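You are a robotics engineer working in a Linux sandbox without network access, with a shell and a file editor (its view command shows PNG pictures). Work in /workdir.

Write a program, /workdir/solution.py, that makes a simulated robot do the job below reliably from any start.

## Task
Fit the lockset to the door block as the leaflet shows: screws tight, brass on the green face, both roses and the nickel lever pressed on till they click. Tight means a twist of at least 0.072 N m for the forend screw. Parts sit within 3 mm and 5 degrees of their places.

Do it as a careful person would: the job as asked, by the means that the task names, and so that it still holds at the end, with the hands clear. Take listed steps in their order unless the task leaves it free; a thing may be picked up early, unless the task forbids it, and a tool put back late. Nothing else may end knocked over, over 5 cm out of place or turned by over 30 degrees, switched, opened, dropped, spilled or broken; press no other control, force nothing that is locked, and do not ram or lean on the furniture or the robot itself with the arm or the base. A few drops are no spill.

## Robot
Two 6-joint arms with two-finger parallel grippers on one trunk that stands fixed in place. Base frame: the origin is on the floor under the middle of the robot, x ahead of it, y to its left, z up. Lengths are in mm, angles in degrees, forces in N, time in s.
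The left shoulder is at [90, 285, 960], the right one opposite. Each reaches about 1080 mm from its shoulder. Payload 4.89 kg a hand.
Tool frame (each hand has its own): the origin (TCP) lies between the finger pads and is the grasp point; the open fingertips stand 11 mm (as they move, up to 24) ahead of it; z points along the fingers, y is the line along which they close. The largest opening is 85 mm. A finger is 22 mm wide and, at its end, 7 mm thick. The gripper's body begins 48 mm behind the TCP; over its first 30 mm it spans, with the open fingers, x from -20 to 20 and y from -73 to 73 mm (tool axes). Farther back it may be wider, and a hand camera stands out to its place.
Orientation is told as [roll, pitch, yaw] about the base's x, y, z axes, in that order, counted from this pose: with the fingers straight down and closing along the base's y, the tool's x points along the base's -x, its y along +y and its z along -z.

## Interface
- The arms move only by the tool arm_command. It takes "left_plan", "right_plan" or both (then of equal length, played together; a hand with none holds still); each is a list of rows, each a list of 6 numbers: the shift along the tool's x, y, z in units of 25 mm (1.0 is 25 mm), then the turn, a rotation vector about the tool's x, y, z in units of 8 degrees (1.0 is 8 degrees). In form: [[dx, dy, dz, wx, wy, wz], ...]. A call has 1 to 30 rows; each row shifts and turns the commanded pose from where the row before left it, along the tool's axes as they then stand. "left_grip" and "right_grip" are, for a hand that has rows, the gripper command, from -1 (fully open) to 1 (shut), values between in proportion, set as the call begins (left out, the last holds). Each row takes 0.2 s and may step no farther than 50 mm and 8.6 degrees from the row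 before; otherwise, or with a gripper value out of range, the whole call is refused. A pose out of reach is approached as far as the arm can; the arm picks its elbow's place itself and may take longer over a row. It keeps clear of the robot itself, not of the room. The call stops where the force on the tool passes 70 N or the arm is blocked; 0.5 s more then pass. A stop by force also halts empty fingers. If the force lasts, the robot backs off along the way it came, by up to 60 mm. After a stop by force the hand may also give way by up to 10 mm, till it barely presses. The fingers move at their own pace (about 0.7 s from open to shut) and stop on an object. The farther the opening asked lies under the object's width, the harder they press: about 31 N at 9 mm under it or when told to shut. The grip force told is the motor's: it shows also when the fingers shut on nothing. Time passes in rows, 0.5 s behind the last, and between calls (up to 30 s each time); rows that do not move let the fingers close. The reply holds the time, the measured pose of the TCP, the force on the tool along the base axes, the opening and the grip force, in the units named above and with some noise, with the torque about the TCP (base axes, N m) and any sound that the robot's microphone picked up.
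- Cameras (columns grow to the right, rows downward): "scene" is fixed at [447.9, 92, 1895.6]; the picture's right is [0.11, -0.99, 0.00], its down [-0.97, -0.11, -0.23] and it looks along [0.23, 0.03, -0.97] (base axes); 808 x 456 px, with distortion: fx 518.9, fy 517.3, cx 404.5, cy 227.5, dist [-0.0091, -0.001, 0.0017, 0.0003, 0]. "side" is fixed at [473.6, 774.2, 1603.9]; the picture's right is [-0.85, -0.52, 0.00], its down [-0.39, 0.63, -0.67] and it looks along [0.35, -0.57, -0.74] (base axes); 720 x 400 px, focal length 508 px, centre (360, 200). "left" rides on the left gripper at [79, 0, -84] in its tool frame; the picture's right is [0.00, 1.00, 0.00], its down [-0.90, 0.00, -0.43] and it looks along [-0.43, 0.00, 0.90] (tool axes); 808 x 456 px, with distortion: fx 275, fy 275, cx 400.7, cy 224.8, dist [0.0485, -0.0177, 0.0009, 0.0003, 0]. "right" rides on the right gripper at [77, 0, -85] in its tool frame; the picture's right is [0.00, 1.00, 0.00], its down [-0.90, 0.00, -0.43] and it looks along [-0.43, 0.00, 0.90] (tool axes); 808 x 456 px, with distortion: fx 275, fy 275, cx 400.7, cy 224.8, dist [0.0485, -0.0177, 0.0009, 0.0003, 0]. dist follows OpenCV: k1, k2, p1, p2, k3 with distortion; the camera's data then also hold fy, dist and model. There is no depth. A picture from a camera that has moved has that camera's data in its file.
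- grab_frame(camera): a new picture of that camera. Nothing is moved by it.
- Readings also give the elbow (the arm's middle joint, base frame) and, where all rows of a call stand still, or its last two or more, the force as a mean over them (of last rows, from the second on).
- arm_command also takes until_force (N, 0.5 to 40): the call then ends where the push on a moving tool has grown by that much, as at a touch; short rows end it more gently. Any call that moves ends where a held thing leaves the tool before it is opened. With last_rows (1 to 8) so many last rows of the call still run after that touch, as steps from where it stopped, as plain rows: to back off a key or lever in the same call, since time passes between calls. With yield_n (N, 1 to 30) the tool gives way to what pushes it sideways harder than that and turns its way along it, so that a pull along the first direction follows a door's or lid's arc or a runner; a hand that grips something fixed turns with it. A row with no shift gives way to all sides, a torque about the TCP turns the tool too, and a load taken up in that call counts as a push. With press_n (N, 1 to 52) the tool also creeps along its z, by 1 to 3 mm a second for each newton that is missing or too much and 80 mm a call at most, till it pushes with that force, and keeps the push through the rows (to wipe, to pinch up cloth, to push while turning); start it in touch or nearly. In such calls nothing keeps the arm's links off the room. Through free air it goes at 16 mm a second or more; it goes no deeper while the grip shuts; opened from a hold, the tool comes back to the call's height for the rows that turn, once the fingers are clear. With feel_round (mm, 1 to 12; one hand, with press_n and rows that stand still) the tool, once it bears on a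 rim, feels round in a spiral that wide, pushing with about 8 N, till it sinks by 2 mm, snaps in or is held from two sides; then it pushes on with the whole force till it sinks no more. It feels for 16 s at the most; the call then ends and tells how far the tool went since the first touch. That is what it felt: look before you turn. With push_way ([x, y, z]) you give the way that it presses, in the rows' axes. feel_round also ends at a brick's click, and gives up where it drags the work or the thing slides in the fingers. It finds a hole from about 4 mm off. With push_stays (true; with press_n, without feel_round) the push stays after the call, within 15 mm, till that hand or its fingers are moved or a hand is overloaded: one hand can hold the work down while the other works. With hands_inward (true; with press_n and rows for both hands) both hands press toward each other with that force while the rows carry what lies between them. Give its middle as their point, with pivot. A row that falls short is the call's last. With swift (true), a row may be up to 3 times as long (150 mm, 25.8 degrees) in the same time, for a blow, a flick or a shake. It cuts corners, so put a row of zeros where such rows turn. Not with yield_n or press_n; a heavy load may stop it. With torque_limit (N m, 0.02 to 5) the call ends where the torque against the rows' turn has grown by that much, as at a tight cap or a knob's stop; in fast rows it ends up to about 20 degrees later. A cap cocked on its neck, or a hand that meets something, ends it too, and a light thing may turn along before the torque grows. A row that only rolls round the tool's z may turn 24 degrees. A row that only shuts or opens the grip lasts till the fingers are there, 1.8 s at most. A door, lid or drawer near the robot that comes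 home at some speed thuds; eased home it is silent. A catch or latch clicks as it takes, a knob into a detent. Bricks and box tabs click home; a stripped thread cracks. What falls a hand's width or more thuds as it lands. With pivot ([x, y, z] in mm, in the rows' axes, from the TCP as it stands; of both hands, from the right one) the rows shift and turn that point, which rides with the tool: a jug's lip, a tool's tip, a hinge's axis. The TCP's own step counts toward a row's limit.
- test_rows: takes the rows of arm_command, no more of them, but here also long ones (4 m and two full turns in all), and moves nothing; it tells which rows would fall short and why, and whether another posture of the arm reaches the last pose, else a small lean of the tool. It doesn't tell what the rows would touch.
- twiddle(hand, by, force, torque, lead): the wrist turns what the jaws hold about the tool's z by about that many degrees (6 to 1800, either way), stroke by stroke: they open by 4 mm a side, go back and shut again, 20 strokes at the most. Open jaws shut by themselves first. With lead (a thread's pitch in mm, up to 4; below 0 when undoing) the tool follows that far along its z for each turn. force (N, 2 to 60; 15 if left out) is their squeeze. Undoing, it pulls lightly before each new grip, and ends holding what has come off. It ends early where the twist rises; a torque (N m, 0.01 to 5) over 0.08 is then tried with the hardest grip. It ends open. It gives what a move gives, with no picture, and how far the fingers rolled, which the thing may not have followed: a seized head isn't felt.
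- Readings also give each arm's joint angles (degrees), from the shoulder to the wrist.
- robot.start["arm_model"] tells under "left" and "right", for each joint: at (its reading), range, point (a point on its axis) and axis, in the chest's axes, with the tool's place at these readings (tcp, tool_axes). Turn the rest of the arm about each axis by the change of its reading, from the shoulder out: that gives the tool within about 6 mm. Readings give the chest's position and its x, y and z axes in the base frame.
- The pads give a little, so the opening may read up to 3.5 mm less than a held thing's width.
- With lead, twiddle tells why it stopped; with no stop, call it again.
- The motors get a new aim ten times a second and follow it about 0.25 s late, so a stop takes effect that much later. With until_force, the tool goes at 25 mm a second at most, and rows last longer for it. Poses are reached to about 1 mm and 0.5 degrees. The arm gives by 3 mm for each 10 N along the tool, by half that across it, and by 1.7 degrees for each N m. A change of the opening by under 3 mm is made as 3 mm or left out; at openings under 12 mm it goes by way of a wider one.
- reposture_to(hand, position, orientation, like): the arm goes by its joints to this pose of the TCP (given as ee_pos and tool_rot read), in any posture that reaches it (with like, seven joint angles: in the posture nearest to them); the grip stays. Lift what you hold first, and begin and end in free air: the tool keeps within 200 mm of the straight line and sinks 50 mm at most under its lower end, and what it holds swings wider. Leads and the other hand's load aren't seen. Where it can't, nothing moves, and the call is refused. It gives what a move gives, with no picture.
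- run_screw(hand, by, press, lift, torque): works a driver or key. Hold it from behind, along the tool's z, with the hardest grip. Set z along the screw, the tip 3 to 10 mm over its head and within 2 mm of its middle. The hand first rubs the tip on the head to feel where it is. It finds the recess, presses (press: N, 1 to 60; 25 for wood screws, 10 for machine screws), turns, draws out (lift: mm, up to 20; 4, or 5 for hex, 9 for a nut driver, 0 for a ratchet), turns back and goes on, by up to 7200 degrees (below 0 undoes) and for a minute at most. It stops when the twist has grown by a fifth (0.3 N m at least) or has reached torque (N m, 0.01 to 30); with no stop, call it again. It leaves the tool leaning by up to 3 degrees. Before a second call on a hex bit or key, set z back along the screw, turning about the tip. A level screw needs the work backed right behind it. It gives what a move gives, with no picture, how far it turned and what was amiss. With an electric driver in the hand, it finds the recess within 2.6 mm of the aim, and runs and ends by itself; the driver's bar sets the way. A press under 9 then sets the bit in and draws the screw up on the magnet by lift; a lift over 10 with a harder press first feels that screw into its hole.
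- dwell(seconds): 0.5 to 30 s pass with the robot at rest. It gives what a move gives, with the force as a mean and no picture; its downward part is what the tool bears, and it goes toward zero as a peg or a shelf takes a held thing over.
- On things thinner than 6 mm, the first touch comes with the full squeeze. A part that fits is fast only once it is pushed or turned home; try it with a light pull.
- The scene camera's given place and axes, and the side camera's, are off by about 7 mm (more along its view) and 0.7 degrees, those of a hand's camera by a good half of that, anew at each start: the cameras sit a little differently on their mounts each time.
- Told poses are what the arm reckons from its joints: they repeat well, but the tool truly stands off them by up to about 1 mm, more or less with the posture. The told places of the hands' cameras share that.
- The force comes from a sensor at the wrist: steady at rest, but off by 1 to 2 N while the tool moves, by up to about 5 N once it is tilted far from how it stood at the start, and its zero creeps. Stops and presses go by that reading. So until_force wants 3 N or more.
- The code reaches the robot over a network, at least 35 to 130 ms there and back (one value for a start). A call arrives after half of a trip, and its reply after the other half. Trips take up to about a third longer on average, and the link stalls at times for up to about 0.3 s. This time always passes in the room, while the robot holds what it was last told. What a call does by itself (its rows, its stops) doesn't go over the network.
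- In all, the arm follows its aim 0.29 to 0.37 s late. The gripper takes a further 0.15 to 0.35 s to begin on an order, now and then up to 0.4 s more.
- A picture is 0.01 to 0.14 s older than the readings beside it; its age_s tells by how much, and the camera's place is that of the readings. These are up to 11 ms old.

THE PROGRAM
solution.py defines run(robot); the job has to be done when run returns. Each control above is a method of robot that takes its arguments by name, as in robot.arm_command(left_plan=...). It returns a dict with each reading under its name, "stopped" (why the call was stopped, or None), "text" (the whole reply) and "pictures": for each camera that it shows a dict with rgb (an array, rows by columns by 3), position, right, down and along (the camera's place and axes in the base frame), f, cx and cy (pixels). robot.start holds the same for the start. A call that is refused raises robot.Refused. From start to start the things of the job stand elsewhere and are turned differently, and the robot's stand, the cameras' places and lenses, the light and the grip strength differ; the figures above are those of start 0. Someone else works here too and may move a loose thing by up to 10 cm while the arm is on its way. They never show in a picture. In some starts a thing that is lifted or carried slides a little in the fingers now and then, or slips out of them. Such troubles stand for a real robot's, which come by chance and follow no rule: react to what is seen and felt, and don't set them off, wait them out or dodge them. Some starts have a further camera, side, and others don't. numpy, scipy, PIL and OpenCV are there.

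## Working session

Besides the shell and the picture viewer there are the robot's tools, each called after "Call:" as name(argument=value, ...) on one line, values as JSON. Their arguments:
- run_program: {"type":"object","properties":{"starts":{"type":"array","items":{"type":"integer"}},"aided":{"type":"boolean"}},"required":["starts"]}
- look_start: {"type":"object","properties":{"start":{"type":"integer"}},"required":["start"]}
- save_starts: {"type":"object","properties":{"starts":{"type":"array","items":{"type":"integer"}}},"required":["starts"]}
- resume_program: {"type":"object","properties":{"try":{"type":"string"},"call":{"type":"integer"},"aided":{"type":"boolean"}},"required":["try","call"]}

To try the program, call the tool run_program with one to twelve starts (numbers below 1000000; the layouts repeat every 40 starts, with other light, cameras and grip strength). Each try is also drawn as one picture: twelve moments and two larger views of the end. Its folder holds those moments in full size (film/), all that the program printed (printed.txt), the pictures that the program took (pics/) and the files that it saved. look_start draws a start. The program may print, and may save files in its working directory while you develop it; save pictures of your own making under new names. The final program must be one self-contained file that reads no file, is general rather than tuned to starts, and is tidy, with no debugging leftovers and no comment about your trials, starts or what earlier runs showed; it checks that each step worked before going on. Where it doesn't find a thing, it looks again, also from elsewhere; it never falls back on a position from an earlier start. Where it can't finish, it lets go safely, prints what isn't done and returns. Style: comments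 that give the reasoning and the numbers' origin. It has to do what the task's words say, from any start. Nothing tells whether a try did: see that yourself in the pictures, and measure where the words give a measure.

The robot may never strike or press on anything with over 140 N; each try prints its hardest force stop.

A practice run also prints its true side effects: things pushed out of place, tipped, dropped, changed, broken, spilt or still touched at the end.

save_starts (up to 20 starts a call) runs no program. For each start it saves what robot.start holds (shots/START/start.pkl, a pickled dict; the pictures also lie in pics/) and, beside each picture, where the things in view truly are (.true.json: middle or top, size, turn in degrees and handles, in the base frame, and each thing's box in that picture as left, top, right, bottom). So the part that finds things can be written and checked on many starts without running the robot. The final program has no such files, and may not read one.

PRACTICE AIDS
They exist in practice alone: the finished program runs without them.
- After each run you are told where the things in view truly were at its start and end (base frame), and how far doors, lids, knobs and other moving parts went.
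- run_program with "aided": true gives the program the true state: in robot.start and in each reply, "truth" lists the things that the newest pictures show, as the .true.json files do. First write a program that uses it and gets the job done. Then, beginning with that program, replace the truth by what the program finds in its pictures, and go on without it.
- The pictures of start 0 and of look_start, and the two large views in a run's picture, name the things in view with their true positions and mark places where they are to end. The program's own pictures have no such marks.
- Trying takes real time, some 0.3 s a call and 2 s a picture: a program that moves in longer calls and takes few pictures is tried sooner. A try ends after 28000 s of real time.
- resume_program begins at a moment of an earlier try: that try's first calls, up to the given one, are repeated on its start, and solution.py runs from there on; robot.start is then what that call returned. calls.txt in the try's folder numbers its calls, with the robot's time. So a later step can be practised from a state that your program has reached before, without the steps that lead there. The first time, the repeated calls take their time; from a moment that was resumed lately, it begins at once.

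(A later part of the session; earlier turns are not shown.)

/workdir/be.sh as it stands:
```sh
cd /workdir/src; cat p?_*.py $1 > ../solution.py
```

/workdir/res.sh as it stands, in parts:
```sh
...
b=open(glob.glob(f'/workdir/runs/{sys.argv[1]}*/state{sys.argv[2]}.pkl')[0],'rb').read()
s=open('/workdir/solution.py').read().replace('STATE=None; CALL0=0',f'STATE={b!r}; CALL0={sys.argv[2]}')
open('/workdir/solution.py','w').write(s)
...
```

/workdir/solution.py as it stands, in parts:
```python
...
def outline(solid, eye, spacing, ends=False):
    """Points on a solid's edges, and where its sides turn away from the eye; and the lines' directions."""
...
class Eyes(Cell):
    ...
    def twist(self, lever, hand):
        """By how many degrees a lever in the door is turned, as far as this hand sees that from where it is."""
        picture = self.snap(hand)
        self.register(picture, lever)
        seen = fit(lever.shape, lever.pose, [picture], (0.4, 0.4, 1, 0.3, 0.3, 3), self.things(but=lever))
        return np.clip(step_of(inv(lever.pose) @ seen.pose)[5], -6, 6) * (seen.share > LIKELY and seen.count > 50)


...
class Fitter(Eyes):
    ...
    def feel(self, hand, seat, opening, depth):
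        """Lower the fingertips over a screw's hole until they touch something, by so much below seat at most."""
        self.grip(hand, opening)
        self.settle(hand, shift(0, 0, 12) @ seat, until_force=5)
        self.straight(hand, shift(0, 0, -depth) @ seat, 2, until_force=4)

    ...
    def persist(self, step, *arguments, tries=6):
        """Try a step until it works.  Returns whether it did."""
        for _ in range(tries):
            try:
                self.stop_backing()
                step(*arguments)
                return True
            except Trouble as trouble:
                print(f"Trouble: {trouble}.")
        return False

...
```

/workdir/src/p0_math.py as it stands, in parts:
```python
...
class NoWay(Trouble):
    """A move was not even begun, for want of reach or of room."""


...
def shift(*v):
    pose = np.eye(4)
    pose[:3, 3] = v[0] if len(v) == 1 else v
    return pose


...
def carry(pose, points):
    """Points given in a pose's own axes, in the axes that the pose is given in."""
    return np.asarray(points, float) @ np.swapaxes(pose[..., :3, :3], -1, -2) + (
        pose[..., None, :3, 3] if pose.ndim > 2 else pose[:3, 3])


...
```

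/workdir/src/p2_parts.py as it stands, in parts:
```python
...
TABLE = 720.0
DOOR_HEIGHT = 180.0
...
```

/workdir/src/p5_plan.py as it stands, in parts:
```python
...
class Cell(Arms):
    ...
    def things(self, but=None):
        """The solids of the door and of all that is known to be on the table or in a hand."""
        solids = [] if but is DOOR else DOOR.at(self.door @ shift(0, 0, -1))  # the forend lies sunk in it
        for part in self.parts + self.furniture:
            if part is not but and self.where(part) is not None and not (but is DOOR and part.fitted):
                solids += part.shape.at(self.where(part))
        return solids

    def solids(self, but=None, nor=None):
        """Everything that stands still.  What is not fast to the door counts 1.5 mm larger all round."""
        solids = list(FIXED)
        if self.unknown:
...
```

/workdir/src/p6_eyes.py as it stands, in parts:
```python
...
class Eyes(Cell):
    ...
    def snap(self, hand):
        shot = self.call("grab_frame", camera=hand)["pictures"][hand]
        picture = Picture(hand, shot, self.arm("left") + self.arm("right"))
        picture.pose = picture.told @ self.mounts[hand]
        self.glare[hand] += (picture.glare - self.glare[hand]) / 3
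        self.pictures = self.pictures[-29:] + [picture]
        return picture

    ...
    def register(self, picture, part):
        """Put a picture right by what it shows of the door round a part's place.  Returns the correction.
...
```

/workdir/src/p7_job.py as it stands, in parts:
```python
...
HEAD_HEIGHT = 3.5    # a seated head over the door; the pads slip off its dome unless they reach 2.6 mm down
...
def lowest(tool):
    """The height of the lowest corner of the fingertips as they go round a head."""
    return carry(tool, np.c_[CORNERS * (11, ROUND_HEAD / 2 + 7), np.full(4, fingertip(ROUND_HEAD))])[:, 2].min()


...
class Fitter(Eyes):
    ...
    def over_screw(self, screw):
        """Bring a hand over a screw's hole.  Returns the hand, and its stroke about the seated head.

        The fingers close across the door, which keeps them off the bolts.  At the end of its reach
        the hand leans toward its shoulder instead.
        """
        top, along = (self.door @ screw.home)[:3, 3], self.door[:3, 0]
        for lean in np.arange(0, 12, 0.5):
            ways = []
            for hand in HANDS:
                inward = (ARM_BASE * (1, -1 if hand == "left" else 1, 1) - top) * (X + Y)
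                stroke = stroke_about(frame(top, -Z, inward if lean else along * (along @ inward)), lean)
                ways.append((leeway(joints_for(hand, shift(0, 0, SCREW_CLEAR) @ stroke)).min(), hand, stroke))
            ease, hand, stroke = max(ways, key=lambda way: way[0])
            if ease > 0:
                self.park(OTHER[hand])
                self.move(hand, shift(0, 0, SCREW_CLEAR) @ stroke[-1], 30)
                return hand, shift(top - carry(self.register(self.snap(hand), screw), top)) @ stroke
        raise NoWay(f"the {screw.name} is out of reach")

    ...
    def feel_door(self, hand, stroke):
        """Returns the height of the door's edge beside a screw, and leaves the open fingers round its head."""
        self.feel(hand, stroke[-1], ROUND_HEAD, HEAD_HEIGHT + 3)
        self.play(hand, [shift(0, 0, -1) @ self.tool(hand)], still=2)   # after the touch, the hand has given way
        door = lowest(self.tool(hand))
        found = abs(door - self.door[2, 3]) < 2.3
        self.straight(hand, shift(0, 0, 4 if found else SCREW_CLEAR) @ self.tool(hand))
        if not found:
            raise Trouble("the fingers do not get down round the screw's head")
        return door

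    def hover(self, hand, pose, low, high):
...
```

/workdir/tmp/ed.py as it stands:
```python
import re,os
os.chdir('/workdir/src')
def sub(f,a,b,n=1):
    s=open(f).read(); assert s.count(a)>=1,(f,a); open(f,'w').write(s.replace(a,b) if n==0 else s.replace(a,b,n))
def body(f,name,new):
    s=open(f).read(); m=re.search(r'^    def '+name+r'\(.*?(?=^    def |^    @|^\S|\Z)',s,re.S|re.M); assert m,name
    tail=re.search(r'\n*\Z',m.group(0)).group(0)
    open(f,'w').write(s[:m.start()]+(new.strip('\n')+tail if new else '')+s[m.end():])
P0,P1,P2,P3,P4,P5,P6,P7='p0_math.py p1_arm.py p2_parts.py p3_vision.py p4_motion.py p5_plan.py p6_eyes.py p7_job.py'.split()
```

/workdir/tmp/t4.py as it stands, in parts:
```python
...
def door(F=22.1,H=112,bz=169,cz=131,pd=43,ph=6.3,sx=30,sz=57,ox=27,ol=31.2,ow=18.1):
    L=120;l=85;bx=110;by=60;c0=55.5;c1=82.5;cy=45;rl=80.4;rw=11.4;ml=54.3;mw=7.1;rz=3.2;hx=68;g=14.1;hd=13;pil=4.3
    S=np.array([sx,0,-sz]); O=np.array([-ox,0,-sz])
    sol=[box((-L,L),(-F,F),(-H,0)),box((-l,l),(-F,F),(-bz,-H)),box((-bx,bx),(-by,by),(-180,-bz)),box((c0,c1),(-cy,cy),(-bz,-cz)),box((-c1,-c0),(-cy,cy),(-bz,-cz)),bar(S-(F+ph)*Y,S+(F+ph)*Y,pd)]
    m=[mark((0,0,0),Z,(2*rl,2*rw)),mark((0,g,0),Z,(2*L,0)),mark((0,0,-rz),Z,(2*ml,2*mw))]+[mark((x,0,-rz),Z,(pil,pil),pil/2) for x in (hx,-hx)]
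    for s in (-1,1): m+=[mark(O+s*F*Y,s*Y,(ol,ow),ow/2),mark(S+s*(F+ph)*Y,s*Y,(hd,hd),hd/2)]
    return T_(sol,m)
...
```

```bash
cd /workdir/tmp; cat > e14.py <<'EOF'
from ed import *
sub(P7,"""                return hand, shift(top - carry(self.register(self.snap(hand), screw), top)) @ stroke
""","""                error = carry(self.register(self.snap(hand), screw), top) - top
                return hand, shift(*-error[:2], TABLE + DOOR_HEIGHT - self.door[2, 3]) @ stroke
""")
sub(P7,'''        """Returns the height of the door's edge beside a screw, and leaves the open fingers round its head."""''',
'''        """Returns the height of the door's edge beside a screw, and leaves the open fingers round its head.

        Touch tells heights better than pictures do, so the stroke is put right by it.
        """''')
sub(P7,"found = abs(door - self.door[2, 3]) < 2.3","found = abs(door - TABLE - DOOR_HEIGHT) < 2.3")
sub(P7,"""round the screw's head")
        return door""","""round the screw's head")
        stroke[:, 2, 3] += door + HEAD_HEIGHT - lowest(stroke[-1])
        return door""")
sub(P1,"    return solids\n\n\n\ndef arm_solids","    return solids\n\n\ndef arm_solids")
sub(P0,'"""A move was not even begun, for want of reach or of room."""','"""A move cannot be made, for want of reach or of room."""')
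EOF
python e14.py; cd ..; sed -n 1,194p src/p3_vision.py
```

```text
# ---------------------------------------------------------------------------
# Seeing.  Polished metal takes any colour from its surroundings, so things are
# known by their outlines: first roughly, in pictures redrawn as seen from
# straight above, then exactly, by laying the solids' edges on the picture's.
# ---------------------------------------------------------------------------

FAINT = 1.0   # an edge this steep (Lab units a pixel; about three times the grain) counts half


class Picture:
    """A hand camera's picture, freed of distortion, and what of the robot stands in it."""

    def __init__(self, hand, shot, robot_solids):
        self.hand, self.robot_solids = hand, robot_solids
        self.told = self.pose = frame(shot["position"], shot["along"], shot["right"])
        self.lens = np.array([[shot["f"], 0, shot["cx"]], [0, shot.get("fy", shot["f"]), shot["cy"]], [0, 0, 1]])
        self.size = np.array(shot["rgb"].shape[1::-1])
        maps = cv2.initUndistortRectifyMap(self.lens, np.array(shot.get("dist", [0.0] * 5)), None, self.lens,
                                           tuple(self.size), cv2.CV_32FC1)
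        rgb = cv2.remap(shot["rgb"], *maps, cv2.INTER_CUBIC, borderMode=cv2.BORDER_REPLICATE)
        self.lab = cv2.GaussianBlur(cv2.cvtColor(np.float32(rgb / 255), cv2.COLOR_RGB2Lab), (0, 0), 0.6)
        self.glare = min(5 * float((rgb.min(2) > 248).mean()), 1.0)  # 1 where a fifth of it is plain white

    def project(self, points):
        """Pixels of points in the base frame, and whether they fall well inside the picture."""
        local = carry(inv(self.pose), points)
        pixels = (local @ self.lens.T)[:, :2] / np.maximum(local[:, 2:], 1.0)
        return pixels, (local[:, 2] > 20) & (pixels > 12).all(1) & (pixels < self.size - 12).all(1)

    def sample(self, pixels):
        """The Lab colours at a table of pixels."""
        return cv2.remap(self.lab, np.float32(pixels), None, cv2.INTER_LINEAR, borderMode=cv2.BORDER_REPLICATE)

    def lines(self, shape, pose, others):
        """Points, some 4 pixels apart, on those lines of a shape that are in sight; and their directions."""
        eye = self.pose[:3, 3]
        spacing = 2 ** (round(2 * math.log2(np.linalg.norm(pose[:3, 3] - eye) / 70)) / 2)
        points, ways = visible(shape, pose, eye, spacing)
        keep = self.project(points)[1]
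        keep[keep] = ~hidden(points[keep], eye, others + self.robot_solids)
        return points[keep], ways[keep]

    def uncovered(self, solids):
        """A mask of the pixels that show neither the robot nor these solids."""
        mask = np.zeros(self.size[::-1], np.float32)
        mask[8:-8, 12:-12] = 1
        for solid in self.robot_solids + solids:
            local = carry(inv(self.pose), outline(solid, self.pose[:3, 3], 8.0, ends=True)[0])
            local = local[local[:, 2] > 15]
            if len(local) > 2:
                hull = cv2.convexHull(np.int32((local @ self.lens.T)[:, :2] / local[:, 2:]))
                cv2.fillConvexPoly(mask, hull, 0)
        return cv2.erode(mask, np.ones((5, 5)))


@functools.cache
def section(width, length, corner, spacing, ends):
    """Points round a rounded rectangle, and the outline's direction there."""
    def shares(stretch):
        count = max(round(stretch / spacing), 2 * (stretch > 0))
        return np.linspace(0, 1, count + 1) if ends else (np.arange(count) + 0.5) / max(count, 1)

    centres = CORNERS * (np.array([width, length]) / 2 - corner)
    points, angles = [], []
    for k in range(4):
        here, there = centres[k], centres[(k + 1) % 4]
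        bend, side = shares(corner * math.pi / 2), shares(np.linalg.norm(there - here))
        points += [np.tile(here, (len(bend), 1)), here + side[:, None] * (there - here)]
        angles += [k + bend, np.full(len(side), k + 1)]
    angles = np.concatenate(angles) * math.pi / 2
    out = np.c_[np.cos(angles), np.sin(angles)]
    return np.concatenate(points) + corner * out, np.c_[-out[:, 1], out[:, 0]]


def outline(solid, eye, spacing, ends=False):
    """Points on a solid's edges, and where its sides turn away from the eye; and the lines' directions."""
    width, length, height = solid.size
    ring, ways = section(width, length, solid.corner, spacing, ends)
    levels = {-height / 2, height / 2}
    points = [np.c_[ring, np.full(len(ring), z)] for z in levels]
    ways = [np.c_[ways, np.zeros(len(ring))]] * len(levels)
    count, eye = round(height / spacing), carry(inv(solid.pose), eye)[:2]
    for signs in CORNERS if count else []:
        centre = signs * (solid.size[:2] / 2 - solid.corner)
        places, distance = [centre], np.linalg.norm(eye - centre)
        if solid.corner:
            angles = (math.atan2(*(eye - centre)[::-1])
                      + np.array([-1, 1]) * math.acos(solid.corner / max(distance, solid.corner)))
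            places = [centre + solid.corner * out for out in np.c_[np.cos(angles), np.sin(angles)]
                      if (out * signs > 0).all()]
        for place in places:
            points.append(np.c_[np.tile(place, (count, 1)), ((np.arange(count) + 0.5) / count - 0.5) * height])
            ways.append(np.tile(Z, (count, 1)))
    return carry(solid.pose, np.concatenate(points)), np.concatenate(ways) @ solid.pose[:3, :3].T


def hidden(points, eye, solids):
    """Which points the solids hide from the eye.  Each solid is taken as a prism of 16 sides."""
    angles = np.arange(16) * math.pi / 8
    normals = np.r_[np.c_[np.cos(angles), np.sin(angles), np.zeros(16)], [Z, -Z]]
    out = np.zeros(len(points), bool)
    rays = unit(points - eye)
    for solid in solids:
        to, radius = solid.pose[:3, 3] - eye, np.linalg.norm(solid.size) / 2
        near = np.flatnonzero(~out & (rays @ to > math.sqrt(max(to @ to - radius ** 2, 0)) - 1e6 * (to @ to < radius ** 2)))
        if len(near):
            limits = np.abs(normals) @ (solid.size / 2 - solid.corner * (X + Y)) - 0.12
            limits[:16] += 0.98 * solid.corner
            back = inv(solid.pose)
            a, b = carry(back, points[near]) @ normals.T - limits, carry(back, eye) @ normals.T - limits
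            crossing = a / np.where(a == b, 1e-9, a - b)
            enter = np.where(a > 0, np.where(b > 0, 2, crossing), 0).max(1)
            out[near] = enter < np.where(b > 0, crossing, 1).min(1, where=a <= 0, initial=1)
    return out


def visible(shape, pose, eye, spacing):
    """Points on those lines of a shape that it does not hide itself, and their directions."""
    solids = shape.at(pose)
    lines = [(*outline(s, eye, spacing), 0 * Z) for s in solids]
    for mark in (m.at(pose) for m in shape.marks):
        if unit(eye - mark.pose[:3, 3]) @ mark.pose[:3, 2] > 0.25:
            lines.append((*outline(mark, eye, spacing), 4 * mark.pose[:3, 2]))  # it may lie in a recess
    keep = ~hidden(np.concatenate([points + lift for points, _, lift in lines]), eye, solids)
    return [np.concatenate([line[k] for line in lines])[keep] for k in (0, 1)]


class Edges:
    """The edges that pictures show across the lines of a shape at a supposed pose."""

    def __init__(self, shape, pose, pictures, others, axes, spread, most):
        """A step of the pose is counted in these axes, in units of spread.

        Edges are sought as far off as such steps reach, but most pixels at the most.
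        """
        offsets = np.arange(-most - 1, most + 2.0)
        slopes, steepness = [], []
        for picture in pictures:
            points, ways = picture.lines(shape, pose, others)
            if not len(points):
                continue
            pixels = picture.project(points)[0]
            along = unit(picture.project(points + 0.1 * ways)[0] - pixels)
            across = np.c_[-along[:, 1], along[:, 0]]
            colours = np.mean([picture.sample((pixels + k * along)[:, None] + offsets[:, None] * across[:, None])
                               for k in (-1.2, 0, 1.2)], 0)
            steepness.append(np.linalg.norm(np.gradient(colours, axis=1), axis=2))
            local = carry(inv(picture.pose), points)
            pull = np.c_[across, -(across * local[:, :2]).sum(1) / local[:, 2]] * picture.lens[0, 0] / local[:, 2:]
            pull = pull @ picture.pose[:3, :3].T @ axes[:3, :3]
            slopes.append(np.c_[pull, np.cross(carry(inv(axes), points), pull) * math.pi / 180] * spread)
        self.slopes = np.concatenate(slopes or [np.zeros((0, 6))])   # pixels across the line for each step
        steepness = np.concatenate(steepness or [np.zeros((0, len(offsets)))])
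        before, peak, after = steepness[:, :-2], steepness[:, 1:-1], steepness[:, 2:]
        self.strength = np.where((peak > before) & (peak >= after), peak ** 2 / (peak ** 2 + FAINT ** 2), 0)
        self.at = offsets[1:-1] + np.clip((before - after) / 2 / np.minimum(before + after - 2 * peak, -1e-6), -1, 1)

    def nearness(self, step, blur):
        off = self.at - (self.slopes @ step)[:, None]
        return self.strength * np.exp(-0.5 * (off / blur) ** 2), off

    def best_step(self, so_far, scale):
        """The step that lays the most lines on edges: drawn by lot, ever nearer round the best ones."""
        rng, most = np.random.default_rng(0), self.at.shape[1] // 2
        some = rng.permutation(len(self.at))[:500]
        steps = np.r_[np.zeros((1, 6)), rng.normal(0, scale, (1500, 6))]
        reach = np.median(np.linalg.norm(self.slopes, axis=1)) * scale
        for share in (0.3, 0.15, 0.07, 0.03):
            blur = max(reach * share * 0.7, 0.8)
            table = np.zeros((len(some), 2 * most + 3), np.float32)
            for k in range(-math.ceil(2 * blur), math.ceil(2 * blur) + 1):
                np.maximum(table, cv2.warpAffine(np.float32(self.strength[some]), np.float32([[1, 0, k + 1], [0, 1, 0]]),
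                                                 table.shape[::-1]) * math.exp(-0.5 * (k / blur) ** 2), out=table)
            columns = np.clip(np.rint(steps @ self.slopes[some].T).astype(int) + most + 1, 0, 2 * most + 2)
            worth = (table[np.arange(len(some)), columns].mean(1) * min(len(self.at), 150) / 2
                     - 0.5 * ((so_far + steps) ** 2).sum(1))
            best = steps[np.argsort(-worth)[:20]]
            steps = np.r_[best, np.repeat(best, 30, 0) + rng.normal(0, scale * share, (600, 6))]
        return best[0]

    def settle(self, so_far, step):
        """Least squares from a good step on.  Returns the step, and how firmly the edges hold it."""
        for blur in (1.5, 1.2, 1.0, 0.8, 0.8, 0.8):
            weights, off = self.nearness(step, blur)
            weights /= weights.sum(1, keepdims=True) + 0.25
            firmness = self.slopes.T * weights.sum(1) @ self.slopes
            step = step + np.linalg.solve(firmness + np.eye(6), self.slopes.T @ (weights * off).sum(1) - so_far - step)
        return step, firmness


Fit = collections.namedtuple("Fit", "pose share count doubt")
```

```bash
cd /workdir; sed -n 240,480p src/p3_vision.py; cat src/e_0.py
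```

```text
            ahead = warp[2, 0] * x + warp[2, 1] * y + warp[2, 2] > 0
            weight = (free > 0.99) * ahead * sharpness(eye[2], squared) * (1 - 0.9 * picture.glare)
            total, weights = total + measure(colours) * weight[..., None], weights + weight
        return np.float32(total / weights[..., None])

    @staticmethod
    def grain(colours):
        """How plainly each pixel lies on an edge, as a vector at twice the edge's angle."""
        colours = cv2.GaussianBlur(colours, (0, 0), 0.7)
        x, y = (cv2.Sobel(colours, -1, *order, scale=1 / 8) for order in ((1, 0), (0, 1)))
        xx, yy, xy = (cv2.transform(a * b, np.ones((1, 3))) for a, b in ((x, x), (y, y), (x, y)))
        return np.dstack([yy - xx, -2 * xy]) / (xx + yy + (1.5 * FAINT) ** 2)[..., None]

    def peaks(self, worth, count):
        """Rows and columns of the highest separate peaks."""
        rows, columns = np.nonzero((worth == maximum_filter(worth, round(24 / self.cell))) & (worth > 0))
        best = np.argsort(-worth[rows, columns])[:count]
        return zip(rows[best], columns[best])

    def search(self, shape, rest, count, yaws=(0, 360)):
        """The likeliest poses of a shape that lies on the table as in rest, but anywhere and turned anyhow."""
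        middle = carry(rest, shape.middle) * (X + Y)
        rest = shift(-middle) @ rest
        points, ways = visible(shape, rest, 1e5 * Z, 4.0)
        keep = np.random.default_rng(0).permutation(np.flatnonzero(np.abs(ways[:, 2]) < 0.7))
        layers = np.rint(points[keep, 2] / 16)
        keep = keep[[(layers == layer).mean() > 0.12 for layer in layers]][:64]
        points, angles = points[keep], np.arctan2(ways[keep, 1], ways[keep, 0])
        layers, radius = np.rint(points[:, 2] / 16), np.linalg.norm(points[:, :2], axis=1).max()
        stride = 1 + round(radius / 120)   # a large thing may be sought in larger steps
        cell, answers = self.cell * stride, {}
        rim = math.ceil(radius / cell) + 1
        for layer in set(layers):
            grain = self.blend(points[layers == layer, 2].mean(), self.grain)
            answers[layer] = [np.pad(cv2.dilate(np.maximum(grain @ np.float32([math.cos(a), math.sin(a)]), 0),
                                                np.ones((2 * stride + 1,) * 2))[::stride, ::stride], rim)
                              for a in np.arange(8) * math.pi / 4]
        height, width = grain[::stride, ::stride].shape[:2]
        best, best_yaw = np.zeros((2, height, width), np.float32)
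        turns = len(shape.twins) if abs(rest[2, 2]) > 0.9 else 1
        for yaw in np.arange(*yaws, min(100 * cell / radius, 15) * turns) / turns:
            offsets = np.rint(carry(turn(Z, yaw), points)[:, :2] / cell).astype(int) + rim
            bins = np.rint((angles + math.radians(yaw)) * 8 / math.pi).astype(int) % 8
            worth = np.zeros_like(best)
            for layer, k, (column, row) in zip(layers, bins, offsets):
                worth += answers[layer][k][row:row + height, column:column + width]
            best_yaw[worth > best] = yaw
            np.maximum(best, worth, out=best)
        return [self.corner @ shift(column * cell, row * cell, 0) @ turn(Z, best_yaw[row, column]) @ rest
                for row, column in self.peaks(best, count)]


def yellowness(shape, pose, pictures, others):
    """How much yellower than the table round it a thing is, where it shows most: glare hides brass."""
    points = carry(pose, shape.balls[:, :3])
    around = points.mean(0) + np.random.default_rng(0).uniform(-70, 70, (80, 3)) * (X + Y)
    values = [0.0]
    for picture in pictures:
        seen = picture.project(points)[1] & ~hidden(points, picture.pose[:3, 3], others + picture.robot_solids)
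        if seen.mean() > 0.6:
            inside, outside = (picture.sample(picture.project(p)[0][None])[0, :, 2] for p in (points[seen], around))
            values.append(np.percentile(inside, 70) - np.percentile(outside, 35))
    return max(values)


def of_colour(brass, shape, pose, pictures, others):
    """Whether a thing is brass, or is not, as it should be.  Nickel comes to 7 at the most, brass to 18 at the least."""
    return brass is None or brass == (yellowness(shape, pose, best_views(shape, pose, pictures, others), others) > 12)


def best_views(shape, pose, pictures, others, count=4):
    """The pictures that show a thing largest and least hidden."""
    points = carry(pose, shape.balls[::1 + len(shape.balls) // 40, :3])
    worth = [(p.project(points)[1] & ~hidden(points, p.pose[:3, 3], others + p.robot_solids)).mean() ** 2
             * (1 - 0.6 * p.glare) / np.linalg.norm(points.mean(0) - p.pose[:3, 3]) for p in pictures]
    return [pictures[k] for k in np.argsort(worth)[::-1][:count] if worth[k] > 0.3 * max(worth)]


def fit_lying(shape, pose, pictures, others, off=4.0):
    """Fit a thing that lies on the table, up to about off millimetres from pose."""
    yaw = 0.01 if len(shape.twins) > 2 and abs(pose[2, 2]) > 0.99 else min(70 * off / shape.radius, 15)
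    return fit(shape, pose, best_views(shape, pose, pictures, others), (off, off, 0.7, 0.4, 0.4, yaw),
               others, shift(carry(pose, shape.middle)))


def fit_free(shape, pose, pictures, others):
    """Fit a thing that may lean anyhow, a few millimetres and degrees from pose."""
    return fit(shape, pose, pictures, [2.5] * 3 + [min(150 / shape.radius, 6)] * 3, others, shift(carry(pose, shape.middle)))


def calibrate(pictures, door):
    """The door's pose, and how each hand's camera really sits, from many views of the door.

    A camera is off its told place by some 4 mm and half a degree, and the hand
    itself by up to 1 mm in each posture.
    """
    sights = []
    for picture in pictures:
        seen = fit(DOOR, door, [picture], (6, 6, 6, 0.8, 0.8, 1.2))
        if seen.share > 0.55 and seen.count > 250:
            weight = inv(np.linalg.cholesky(4 * seen.doubt + np.diag([0.4] * 3 + [0.06] * 3) ** 2))
            sights.append((picture, inv(picture.pose) @ seen.pose, weight))

    def unpack(x):
        return door @ shift(x[:3]) @ turn(Z, x[3]), dict(zip(HANDS, (pose_of(x[4:10]), pose_of(x[10:]))))

    def misfit(x):
        pose, mounts = unpack(x)
        return np.concatenate([weight @ step_of(inv(pose) @ picture.told @ mounts[picture.hand] @ seen)
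                               for picture, seen, weight in sights]
                              + [x[4:] / (([5] * 3 + [0.5] * 3) * 2), [(pose[2, 3] - TABLE - DOOR_HEIGHT) / 0.5]])

    door, mounts = unpack(least_squares(misfit, np.zeros(16), loss="soft_l1", f_scale=1.5).x)
    for picture in pictures:
        picture.pose = picture.told @ mounts[picture.hand]
    return door, mounts


def candidates(shape, rests, pictures, others, patch, brass=None, yaws=(0, 360)):
    """The places on a patch (a corner and a size) where a thing may lie, the likeliest first."""
    overhead = Overhead(pictures, *patch, others, 1.5 if shape is SCREW else 2.0)
    solid, found = Solids(others), []
    for rest in rests:
        poses = overhead.search(shape, rest, 6, yaws)
        if len(shape.twins) == 1 and yaws == (0, 360):
            # From above, one end may be taken for the other.
            middles = [carry(pose, shape.middle) for pose in poses[:3]]
            poses += [shift(middle) @ turn(Z, 180) @ shift(-middle) @ pose for middle, pose in zip(middles, poses)]
        for pose in poses:
            seen = fit_lying(shape, pose, pictures, others, 4.0)
            if shape.radius > 125 and seen.share > 0.25:   # it was sought in larger steps, and may have settled beside its place
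                seen = max([seen] + [fit_lying(shape, seen.pose @ shift(*off, 0), pictures, others, 6.0) for off in 8 * CORNERS],
                           key=lambda seen: seen.share)
            points = carry(seen.pose, shape.balls[:, :3])
            in_the_open = solid.distance(points).min() > 0 and hidden(points, points[0] + 2000 * Z, others).mean() < 0.3
            if seen.share > 0.3 and in_the_open and of_colour(brass, shape, seen.pose, pictures, others):
                found.append(seen)
    return sorted(found, key=lambda seen: -seen.share)


class Strays:
    """The edges in some pictures that nothing known accounts for: among them, a thing that has fallen is sought."""

    def __init__(self, pictures, plain, busy):
        """plain are the shapes and poses of things that it may lie on; busy are solids to be masked altogether."""
        self.pictures, self.maps, self.sums = pictures, [], []
        self.others = busy + [s for shape, pose in plain for s in shape.at(pose)]
        for picture in pictures:
            grain = Overhead.grain(picture.lab)
            angle, strength = np.arctan2(grain[..., 1], grain[..., 0]) / 2, np.linalg.norm(grain, axis=2)
            steep = 150 * FAINT * np.sqrt(strength / (1.001 - strength))
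            edges = cv2.Canny(np.int16(-steep * np.sin(angle)), np.int16(steep * np.cos(angle)), 130, 220, L2gradient=True) > 0
            free = np.uint8(picture.uncovered(busy))
            for shape, pose in plain:
                for pixel in picture.project(picture.lines(shape, pose, busy)[0])[0]:
                    cv2.circle(free, np.int32(pixel.round()), 3, 0, -1)
            edges &= free > 0
            self.sums.append(cv2.integral(np.uint8(edges)))
            self.maps.append(np.array([cv2.distanceTransform(np.uint8(
                ~edges | (np.cos(2 * angle - k * math.pi / 4) < 0.75)), cv2.DIST_L2, 3) for k in range(8)]))

    def heaps(self, spots, odds, radius, count):
        """Those of these spots, well apart, round which the pictures show the most stray edge, weighed by odds."""
        total, weights = 0, 0.1
        for picture, sums in zip(self.pictures, self.sums):
            pixels, seen = picture.project(spots)
            seen[seen] = ~hidden(spots[seen], picture.pose[:3, 3], self.others + picture.robot_solids)
            depth = np.maximum(carry(inv(picture.pose), spots)[:, 2], 20)
            reach = radius * picture.lens[0, 0] / depth
            (x0, y0), (x1, y1) = (np.clip(pixels + side * reach[:, None], 0, picture.size).astype(int).T for side in (-1, 1))
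            weight = seen * np.minimum(300 / depth, 1) ** 2
            total = total + weight * np.sqrt((sums[y1, x1] - sums[y0, x1] - sums[y1, x0] + sums[y0, x0]) / reach)
            weights = weights + weight
        plenty, heaps = odds * total / weights, []
        for _ in range(count):
            heaps.append(spots[plenty.argmax()])
            plenty[np.linalg.norm(spots - heaps[-1], axis=1) < 1.4 * radius] = 0
        return heaps

    def worth(self, shape, poses, pictures, blur):
        """How much of its lines a shape has within about blur millimetres of stray edges, at each of these poses."""
        ways, points, alongs, lengths = outlooks(shape)
        total = 0
        for picture in pictures:
            distances, local = self.maps[self.pictures.index(picture)], np.float32(inv(picture.pose) @ poses)
            middles, turns = carry(local, shape.middle[None])[:, 0], np.swapaxes(local[:, :3, :3], 1, 2)
            k = (np.float32((turns @ -middles[..., None])[..., 0]) @ ways.T).argmax(1)
            at, along = points[k] @ turns + local[:, None, :3, 3], alongs[k] @ turns
            depth = np.maximum(at[..., 2], 20)
            x, y = at[..., 0] / depth, at[..., 1] / depth
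            bins = np.rint(np.arctan2(along[..., 1] - y * along[..., 2], along[..., 0] - x * along[..., 2]) * (8 / math.pi))
            f, centre = picture.lens[0, 0], picture.lens[:2, 2] + 0.5
            off = distances[bins.astype(int) % 8, np.clip(y * f + centre[1], 0, picture.size[1] - 1).astype(int),
                            np.clip(x * f + centre[0], 0, picture.size[0] - 1).astype(int)]
            total = total + np.maximum(1 - off / (1 + blur * f / depth), 0).mean(1) * lengths[k]
        return total

    def search(self, shape, spot):
        """The best fit of a shape that lies turned anyhow, with its middle near a spot.

        Poses are drawn by lot, and the best ones are varied ever less.  Once, they are also
        turned about the axes of their solids, in case only one of these lies right.
        """
        rng, balls = np.random.default_rng(0), shape.balls[::1 + len(shape.balls) // 30]
        count, blur, centred = 25000, shape.radius / 6, shift(-shape.middle)
        pictures = best_views(shape, shift(spot) @ centred, self.pictures, self.others, 3)
        poses = poses_at(spot + rng.normal(0, shape.radius, (count, 3)) * (0.3, 0.3, 0.15),
                         Rotation.random(count, random_state=rng))[:, None] @ centred
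        flips = np.array([s.pose @ turn(X, over) @ turn(Z, roll) @ inv(s.pose)
                          for s in shape.solids for over in (0, 180) for roll in range(0, 360, 15)])
        for keep in (300, 150, 40, 150, 60, 30, 15, 8):
            every = poses.reshape(-1, 4, 4)
            sunk = np.maximum(TABLE - (carry(every, balls[:, :3])[..., 2] - balls[:, 3]).min(1), 0)
            worth = (self.worth(shape, every, pictures, blur) * np.exp(-(sunk / blur) ** 2 / 8)).reshape(len(poses), -1)
            best = np.argsort(-worth.max(1))[:keep]
            poses = poses[best, worth.argmax(1)[best], None]
            if keep == 40:
                poses = (poses @ flips).reshape(-1, 1, 4, 4)
            else:
                blur = max(0.75 * blur, 1.5)
                steps = rng.normal(0, 0.55 * blur, (40, 6)) * np.repeat([1, 1.5 / shape.radius], 3) * (np.arange(40) > 0)[:, None]
                poses = poses @ inv(centred) @ poses_at(steps[:, :3], Rotation.from_rotvec(steps[:, 3:])) @ centred
        return max((fit_free(shape, pose, pictures, self.others) for pose in poses[:6, 0]),
                   key=lambda seen: seen.share * min(seen.count, 60))


@functools.cache
def outlooks(shape):
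    """For many ways to look at a shape: 40 points on the lines in sight, their directions, and a weight for their length."""
    ways = unit(np.random.default_rng(0).normal(size=(250, 3)))
    points, alongs, lengths = [], [], []
    for way in ways:
        at, along = visible(shape, np.eye(4), shape.middle + 350 * way, shape.radius / 25)
        length = np.cumsum(np.linalg.norm(np.cross(along, way), axis=1))
        some = np.searchsorted(length, (np.arange(40) + 0.5) / 40 * length[-1])
        points.append(at[some]), alongs.append(along[some]), lengths.append(length[-1])
    return np.float32(ways), np.float32(points), np.float32(alongs), np.sqrt(np.divide(lengths, max(lengths)))
```

```bash
cd /workdir/tmp; cat > e15.py <<'EOF'
from ed import *
s=open(P0).read()
head='''"""Fit a lockset to a door block with two arms, in the order of its leaflet.

The lock goes into the mortise and is screwed fast; the nickel rose and the cylinder go on
the wooden face, the brass rose and lever on the green one, and the nickel lever comes last.
Both handles hang down.

The hand cameras are calibrated on the door, and every thing is found by its outline.  Each
part is picked up, passed from hand to hand if its grasp will not do, measured in the hand
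against the door, and pushed home by feel.  The screws are turned between the fingers, where
the wrist can measure their twist.  A part that is moved or slips away is sought anew.
"""

'''
if not s.startswith('"""'): open(P0,'w').write(head+s)
sub(P7,'''            except Trouble as trouble:
                print(f"Trouble: {trouble}.")''','''            except (Trouble, ValueError, IndexError) as trouble:   # the latter where a picture gives nothing to work on
                print(f"Trouble: {trouble}.")''')
EOF
python e15.py; cd ..; sh be.sh e_0.py; cat > tmp/lint.py <<'EOF'
import ast,re,collections,builtins
src=open('/workdir/solution.py').read(); t=ast.parse(src)
names=collections.Counter(); attrs=collections.Counter(); stores=collections.Counter()
for n in ast.walk(t):
    if isinstance(n,ast.Name) and isinstance(n.ctx,ast.Load): names[n.id]+=1
    if isinstance(n,ast.Attribute): (attrs if isinstance(n.ctx,ast.Load) else stores)[n.attr]+=1
top=set()
for n in t.body:
    ids=[]
    if isinstance(n,(ast.FunctionDef,ast.ClassDef)): ids=[n.name]
    if isinstance(n,ast.Assign): ids=[x.id for x in ast.walk(n) if isinstance(x,ast.Name) and isinstance(x.ctx,ast.Store)]
    if isinstance(n,(ast.Import,ast.ImportFrom)): ids=[a.asname or a.name for a in n.names]
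    for i in ids:
        top.add(i)
        if not names[i]: print('unused top',i)
    if isinstance(n,ast.ClassDef):
        for m in n.body:
            if isinstance(m,ast.FunctionDef) and not attrs[m.name] and m.name!='__init__': print('unused method',m.name)
for a in stores:
    if not attrs[a]: print('unused attr',a)
def check(f):
    st={x.id for x in ast.walk(f) if isinstance(x,ast.Name) and isinstance(x.ctx,ast.Store)}|{a.arg for x in ast.walk(f) if isinstance(x,ast.arguments) for a in x.args+x.kwonlyargs+[y for y in (x.vararg,x.kwarg) if y]}|{x.name for x in ast.walk(f) if isinstance(x,(ast.FunctionDef,ast.ExceptHandler)) and x is not f and x.name}
    ld={x.id for x in ast.walk(f) if isinstance(x,ast.Name) and isinstance(x.ctx,ast.Load)}
    if st-ld-{'_','self'}: print('unused local',f.name,st-ld-{'_','self'})
    if ld-st-top-set(dir(builtins)): print('undefined',f.name,ld-st-top-set(dir(builtins)))
for n in t.body:
    if isinstance(n,ast.FunctionDef): check(n)
    if isinstance(n,ast.ClassDef):
        for m in n.body:
            if isinstance(m,ast.FunctionDef): check(m)
L=src.split('\n')
for i,l in enumerate(L):
    if len(l)>125: print('long',i+1,len(l))
    if l!=l.rstrip(): print('trail',i+1)
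    if l.startswith('# ----') and not L[i-1].startswith('#') and (L[i-1] or L[i-2] or not L[i-3]): print('blank',i+1)
print(re.findall(r'\n\n\n\n',src).__len__(),len(L),repr(src[-60:]))
EOF
python tmp/lint.py
```

```text
unused top run
unused local clearance {'fingers'}
blank 305
long 369 128
long 370 126
long 542 127
long 560 126
blank 575
long 943 129
long 944 129
long 964 127
long 1033 130
blank 1051
blank 1248
long 1416 131
long 1561 135
long 1567 139
long 1739 130
long 1809 129
long 1880 128
long 1894 126
long 1898 126
long 2382 134
1 2455 ' ".join(left) + "." if left else "The lockset is fitted.")\n\n'
```

```bash
cd /workdir; awk 'length>120 {print FILENAME":"FNR": "$0}' src/p?_*.py; for f in src/p?_*.py; do echo $f $(head -3 $f | cat -A | cut -c1-8) ... $(tail -2 $f | cat -A | cut -c1-8); done; grep -n -B3 -A1 "^Fit = " src/p3_vision.py | cat -A | cut -c1-60
```

```text
src/p2_parts.py:49: SCREW = Shape([bar((0, 0, -4.5), (0, 0, 0), 8), bar((0, 0, -24), (0, 0, -4.5), 4.5)], [mark((0, 0, 0), Z, 5.3, 5.3, True)])
src/p2_parts.py:65: # The two drivers in it spin at a touch, so they are given more room; the electric one's way bar stands out at its sides.
src/p2_parts.py:66: DRIVERS = Shape([bar((42, 0, 70), (42, 0, 230), 62), box((34, 50), (-39, 39), (98, 118)), bar((-42, 0, 70), (-42, 0, 200), 40)])
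src/p2_parts.py:67: LEAFLET = Shape([box((0, 300), (-210, 210), (-2, 0)).at(shift(0, 0, 5.5) @ turn(Y, -60)), box((5, 193), (-210, 210), (0, 1))])
src/p2_parts.py:225:     ways = [((x, 0, -66), Z) for x in (-40, 0, 40)] + [((-42 * end, 0, z), end * X) for end in (-1, 1) for z in (-25, -62)]
src/p2_parts.py:239:         nips = [pinch((0, 0, 5), Y, side * X, tilt, 6, 51.6, fits=False) for side in (-1, 1) for tilt in (-30, -15, 0, 15, 30)]
src/p2_parts.py:257:              cylinder_grasps(), on_face(OVAL, -1, 0, X), 50, nips=nips_round([(0, 0, -20), (0, 0, -34)], Z, (29.6, 16.6), 6)),
src/p3_vision.py:106:         near = np.flatnonzero(~out & (rays @ to > math.sqrt(max(to @ to - radius ** 2, 0)) - 1e6 * (to @ to < radius ** 2)))
src/p3_vision.py:173:                 np.maximum(table, cv2.warpAffine(np.float32(self.strength[some]), np.float32([[1, 0, k + 1], [0, 1, 0]]),
src/p3_vision.py:306:     """Whether a thing is brass, or is not, as it should be.  Nickel comes to 7 at the most, brass to 18 at the least."""
src/p3_vision.py:327:     return fit(shape, pose, pictures, [2.5] * 3 + [min(150 / shape.radius, 6)] * 3, others, shift(carry(pose, shape.middle)))
src/p3_vision.py:370:             if shape.radius > 125 and seen.share > 0.25:   # it was sought in larger steps, and may have settled beside its place
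src/p3_vision.py:371:                 seen = max([seen] + [fit_lying(shape, seen.pose @ shift(*off, 0), pictures, others, 6.0) for off in 8 * CORNERS],
src/p3_vision.py:391:             edges = cv2.Canny(np.int16(-steep * np.sin(angle)), np.int16(steep * np.cos(angle)), 130, 220, L2gradient=True) > 0
src/p3_vision.py:409:             (x0, y0), (x1, y1) = (np.clip(pixels + side * reach[:, None], 0, picture.size).astype(int).T for side in (-1, 1))
src/p3_vision.py:430:             bins = np.rint(np.arctan2(along[..., 1] - y * along[..., 2], along[..., 0] - x * along[..., 2]) * (8 / math.pi))
src/p3_vision.py:460:                 steps = rng.normal(0, 0.55 * blur, (40, 6)) * np.repeat([1, 1.5 / shape.radius], 3) * (np.arange(40) > 0)[:, None]
src/p3_vision.py:468:     """For many ways to look at a shape: 40 points on the lines in sight, their directions, and a weight for their length."""
src/p4_motion.py:176:         return self.play(hand, [], still=rows, press_n=force, push_way=(way @ self.tool(hand)[:3, :3]).tolist(), **options)
src/p5_plan.py:43:             if part and self.opening(hand) < (part.grasp.width - 4 if "left the tool" in str(reply["stopped"]) else 1.5):
src/p5_plan.py:88:         centres, radii = arm_balls(hand, self.joints(hand) if tool is None else joints_for(hand, tool), self.riding(hand))
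src/p5_plan.py:114:             raise (NoWay if stopped == "out of reach" else Trouble)(f"the {hand} hand was stopped on its way: {stopped}")
src/p5_plan.py:171:             bulks = [arm_balls(hand, joints_for(hand, way[k]), hand_balls(g.opening)) for hand, way, g in zip(hands, ways, grasps)]
src/p5_plan.py:251:         poses = (self.door @ poses_at(spots, yawed(self.rng.uniform(0, 360, count))) @ self.rng.choice(part.rests, count)
src/p5_plan.py:288:         free = [k for k in np.argsort(cost)[:600] if gaps(part.shape, line(part.pose, goals[k], 5), things).min() > least]
src/p5_plan.py:316:         return [s for out in np.arange(0, part.stroke + AHEAD + 8, 8) for s in part.shape.at(self.door @ part.home @ shift(0, 0, out))]
src/p5_plan.py:322:         return shift(pose[:3, 3]) @ poses_at(steps, yawed(yaws)) @ shift(-pose[:3, 3]) @ pose, np.linalg.norm(steps, axis=1) + np.abs(yaws)
src/p6_eyes.py:27:     """A free fit is off by some degrees.  If it is within 11 of a way to rest on something level, it is made to rest so."""
src/p6_eyes.py:172:                     if part.pose is None and best and part.credit(best) > (min(least, LIKELY) if part.lost_at is None else least):
src/p6_eyes.py:178:         """Seek a thing in these pictures, and look closer at what may be it.  What stays in doubt is added to doubtful."""
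src/p6_eyes.py:199:             if looks == 3 or any(part.same(seen.pose, other.pose) and other.share > seen.share - 0.1 for other in doubtful):
src/p6_eyes.py:242:             fits += self.leaning(part, strays, [strays.search(part.shape, middle), fit_free(part.shape, pose, pictures, others)])
src/p6_eyes.py:267:                 if any(p.project(middle[None])[1][0] and np.linalg.norm(p.pose[:3, 3] - middle) < 400 for p in pictures):
src/p6_eyes.py:294:             marks = [m for m in marks if cover.distance(m.pose[None, :3, 3])[0] > 0.3] + [m.at(pose) for m in shape.marks]
src/p6_eyes.py:297:         seen = fit(Shape(solids, marks), self.door, [picture], (1.5, 1.5, 1.5, 0.3, 0.3, 0.3), others, self.door @ part.home)
src/p6_eyes.py:313:                 farther = fit(part.shape, pads @ turn(Y, swing) @ inv(pads) @ pose, pictures, (5, 1, 5, 3, 12, 3), others, pads)
src/p6_eyes.py:327:             pictures.append(self.look_at(part, pose, pictures, way=-0.5 * unit(Z + home[:3, 2]), across=[0.75 * home[:3, 2]]))
src/p6_eyes.py:331:         seen = max((fit(part.shape, home @ shift(0, 0, out), pictures, (0.6, 0.6, 4, 0.7, 0.7, 0.7), others) for out in outs),
src/p7_job.py:46:     """The steps of the job.  Each raises Trouble if it did not work, and leaves things so that it can be tried again."""
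src/p7_job.py:172:             picks = self.picks(part, part.grasps + part.nips, part.pose, [s.grown(-less) for s in self.solids(but=part)])
src/p7_job.py:260:         part.pose, part.hand, part.fitted = self.door @ part.home @ shift(0, 0, 0 if part.fast else part.short), None, True
src/p7_job.py:471:             if (np.max([apart(a.pose, b.pose) for a, b in zip(block.shape.at(block.pose), block.shape.at(was))], 0) < (40, 20)).all():
src/p0_math.py """Fit a $ The lock ... $
src/p1_arm.py $ # ------ # The ar ... retu
src/p2_parts.py $ # ------ # The th ...
src/p3_vision.py $ # ------ # Seeing ... retu
src/p4_motion.py $ # ------ # Moving ... $
src/p5_plan.py $ $ # ------ ...
src/p6_eyes.py $ $ # ------ ...
src/p7_job.py $ $ # ------ ... left prin
189-        return step, firmness$
190-$
191-$
192:Fit = collections.namedtuple("Fit", "pose share count do
193-$
```

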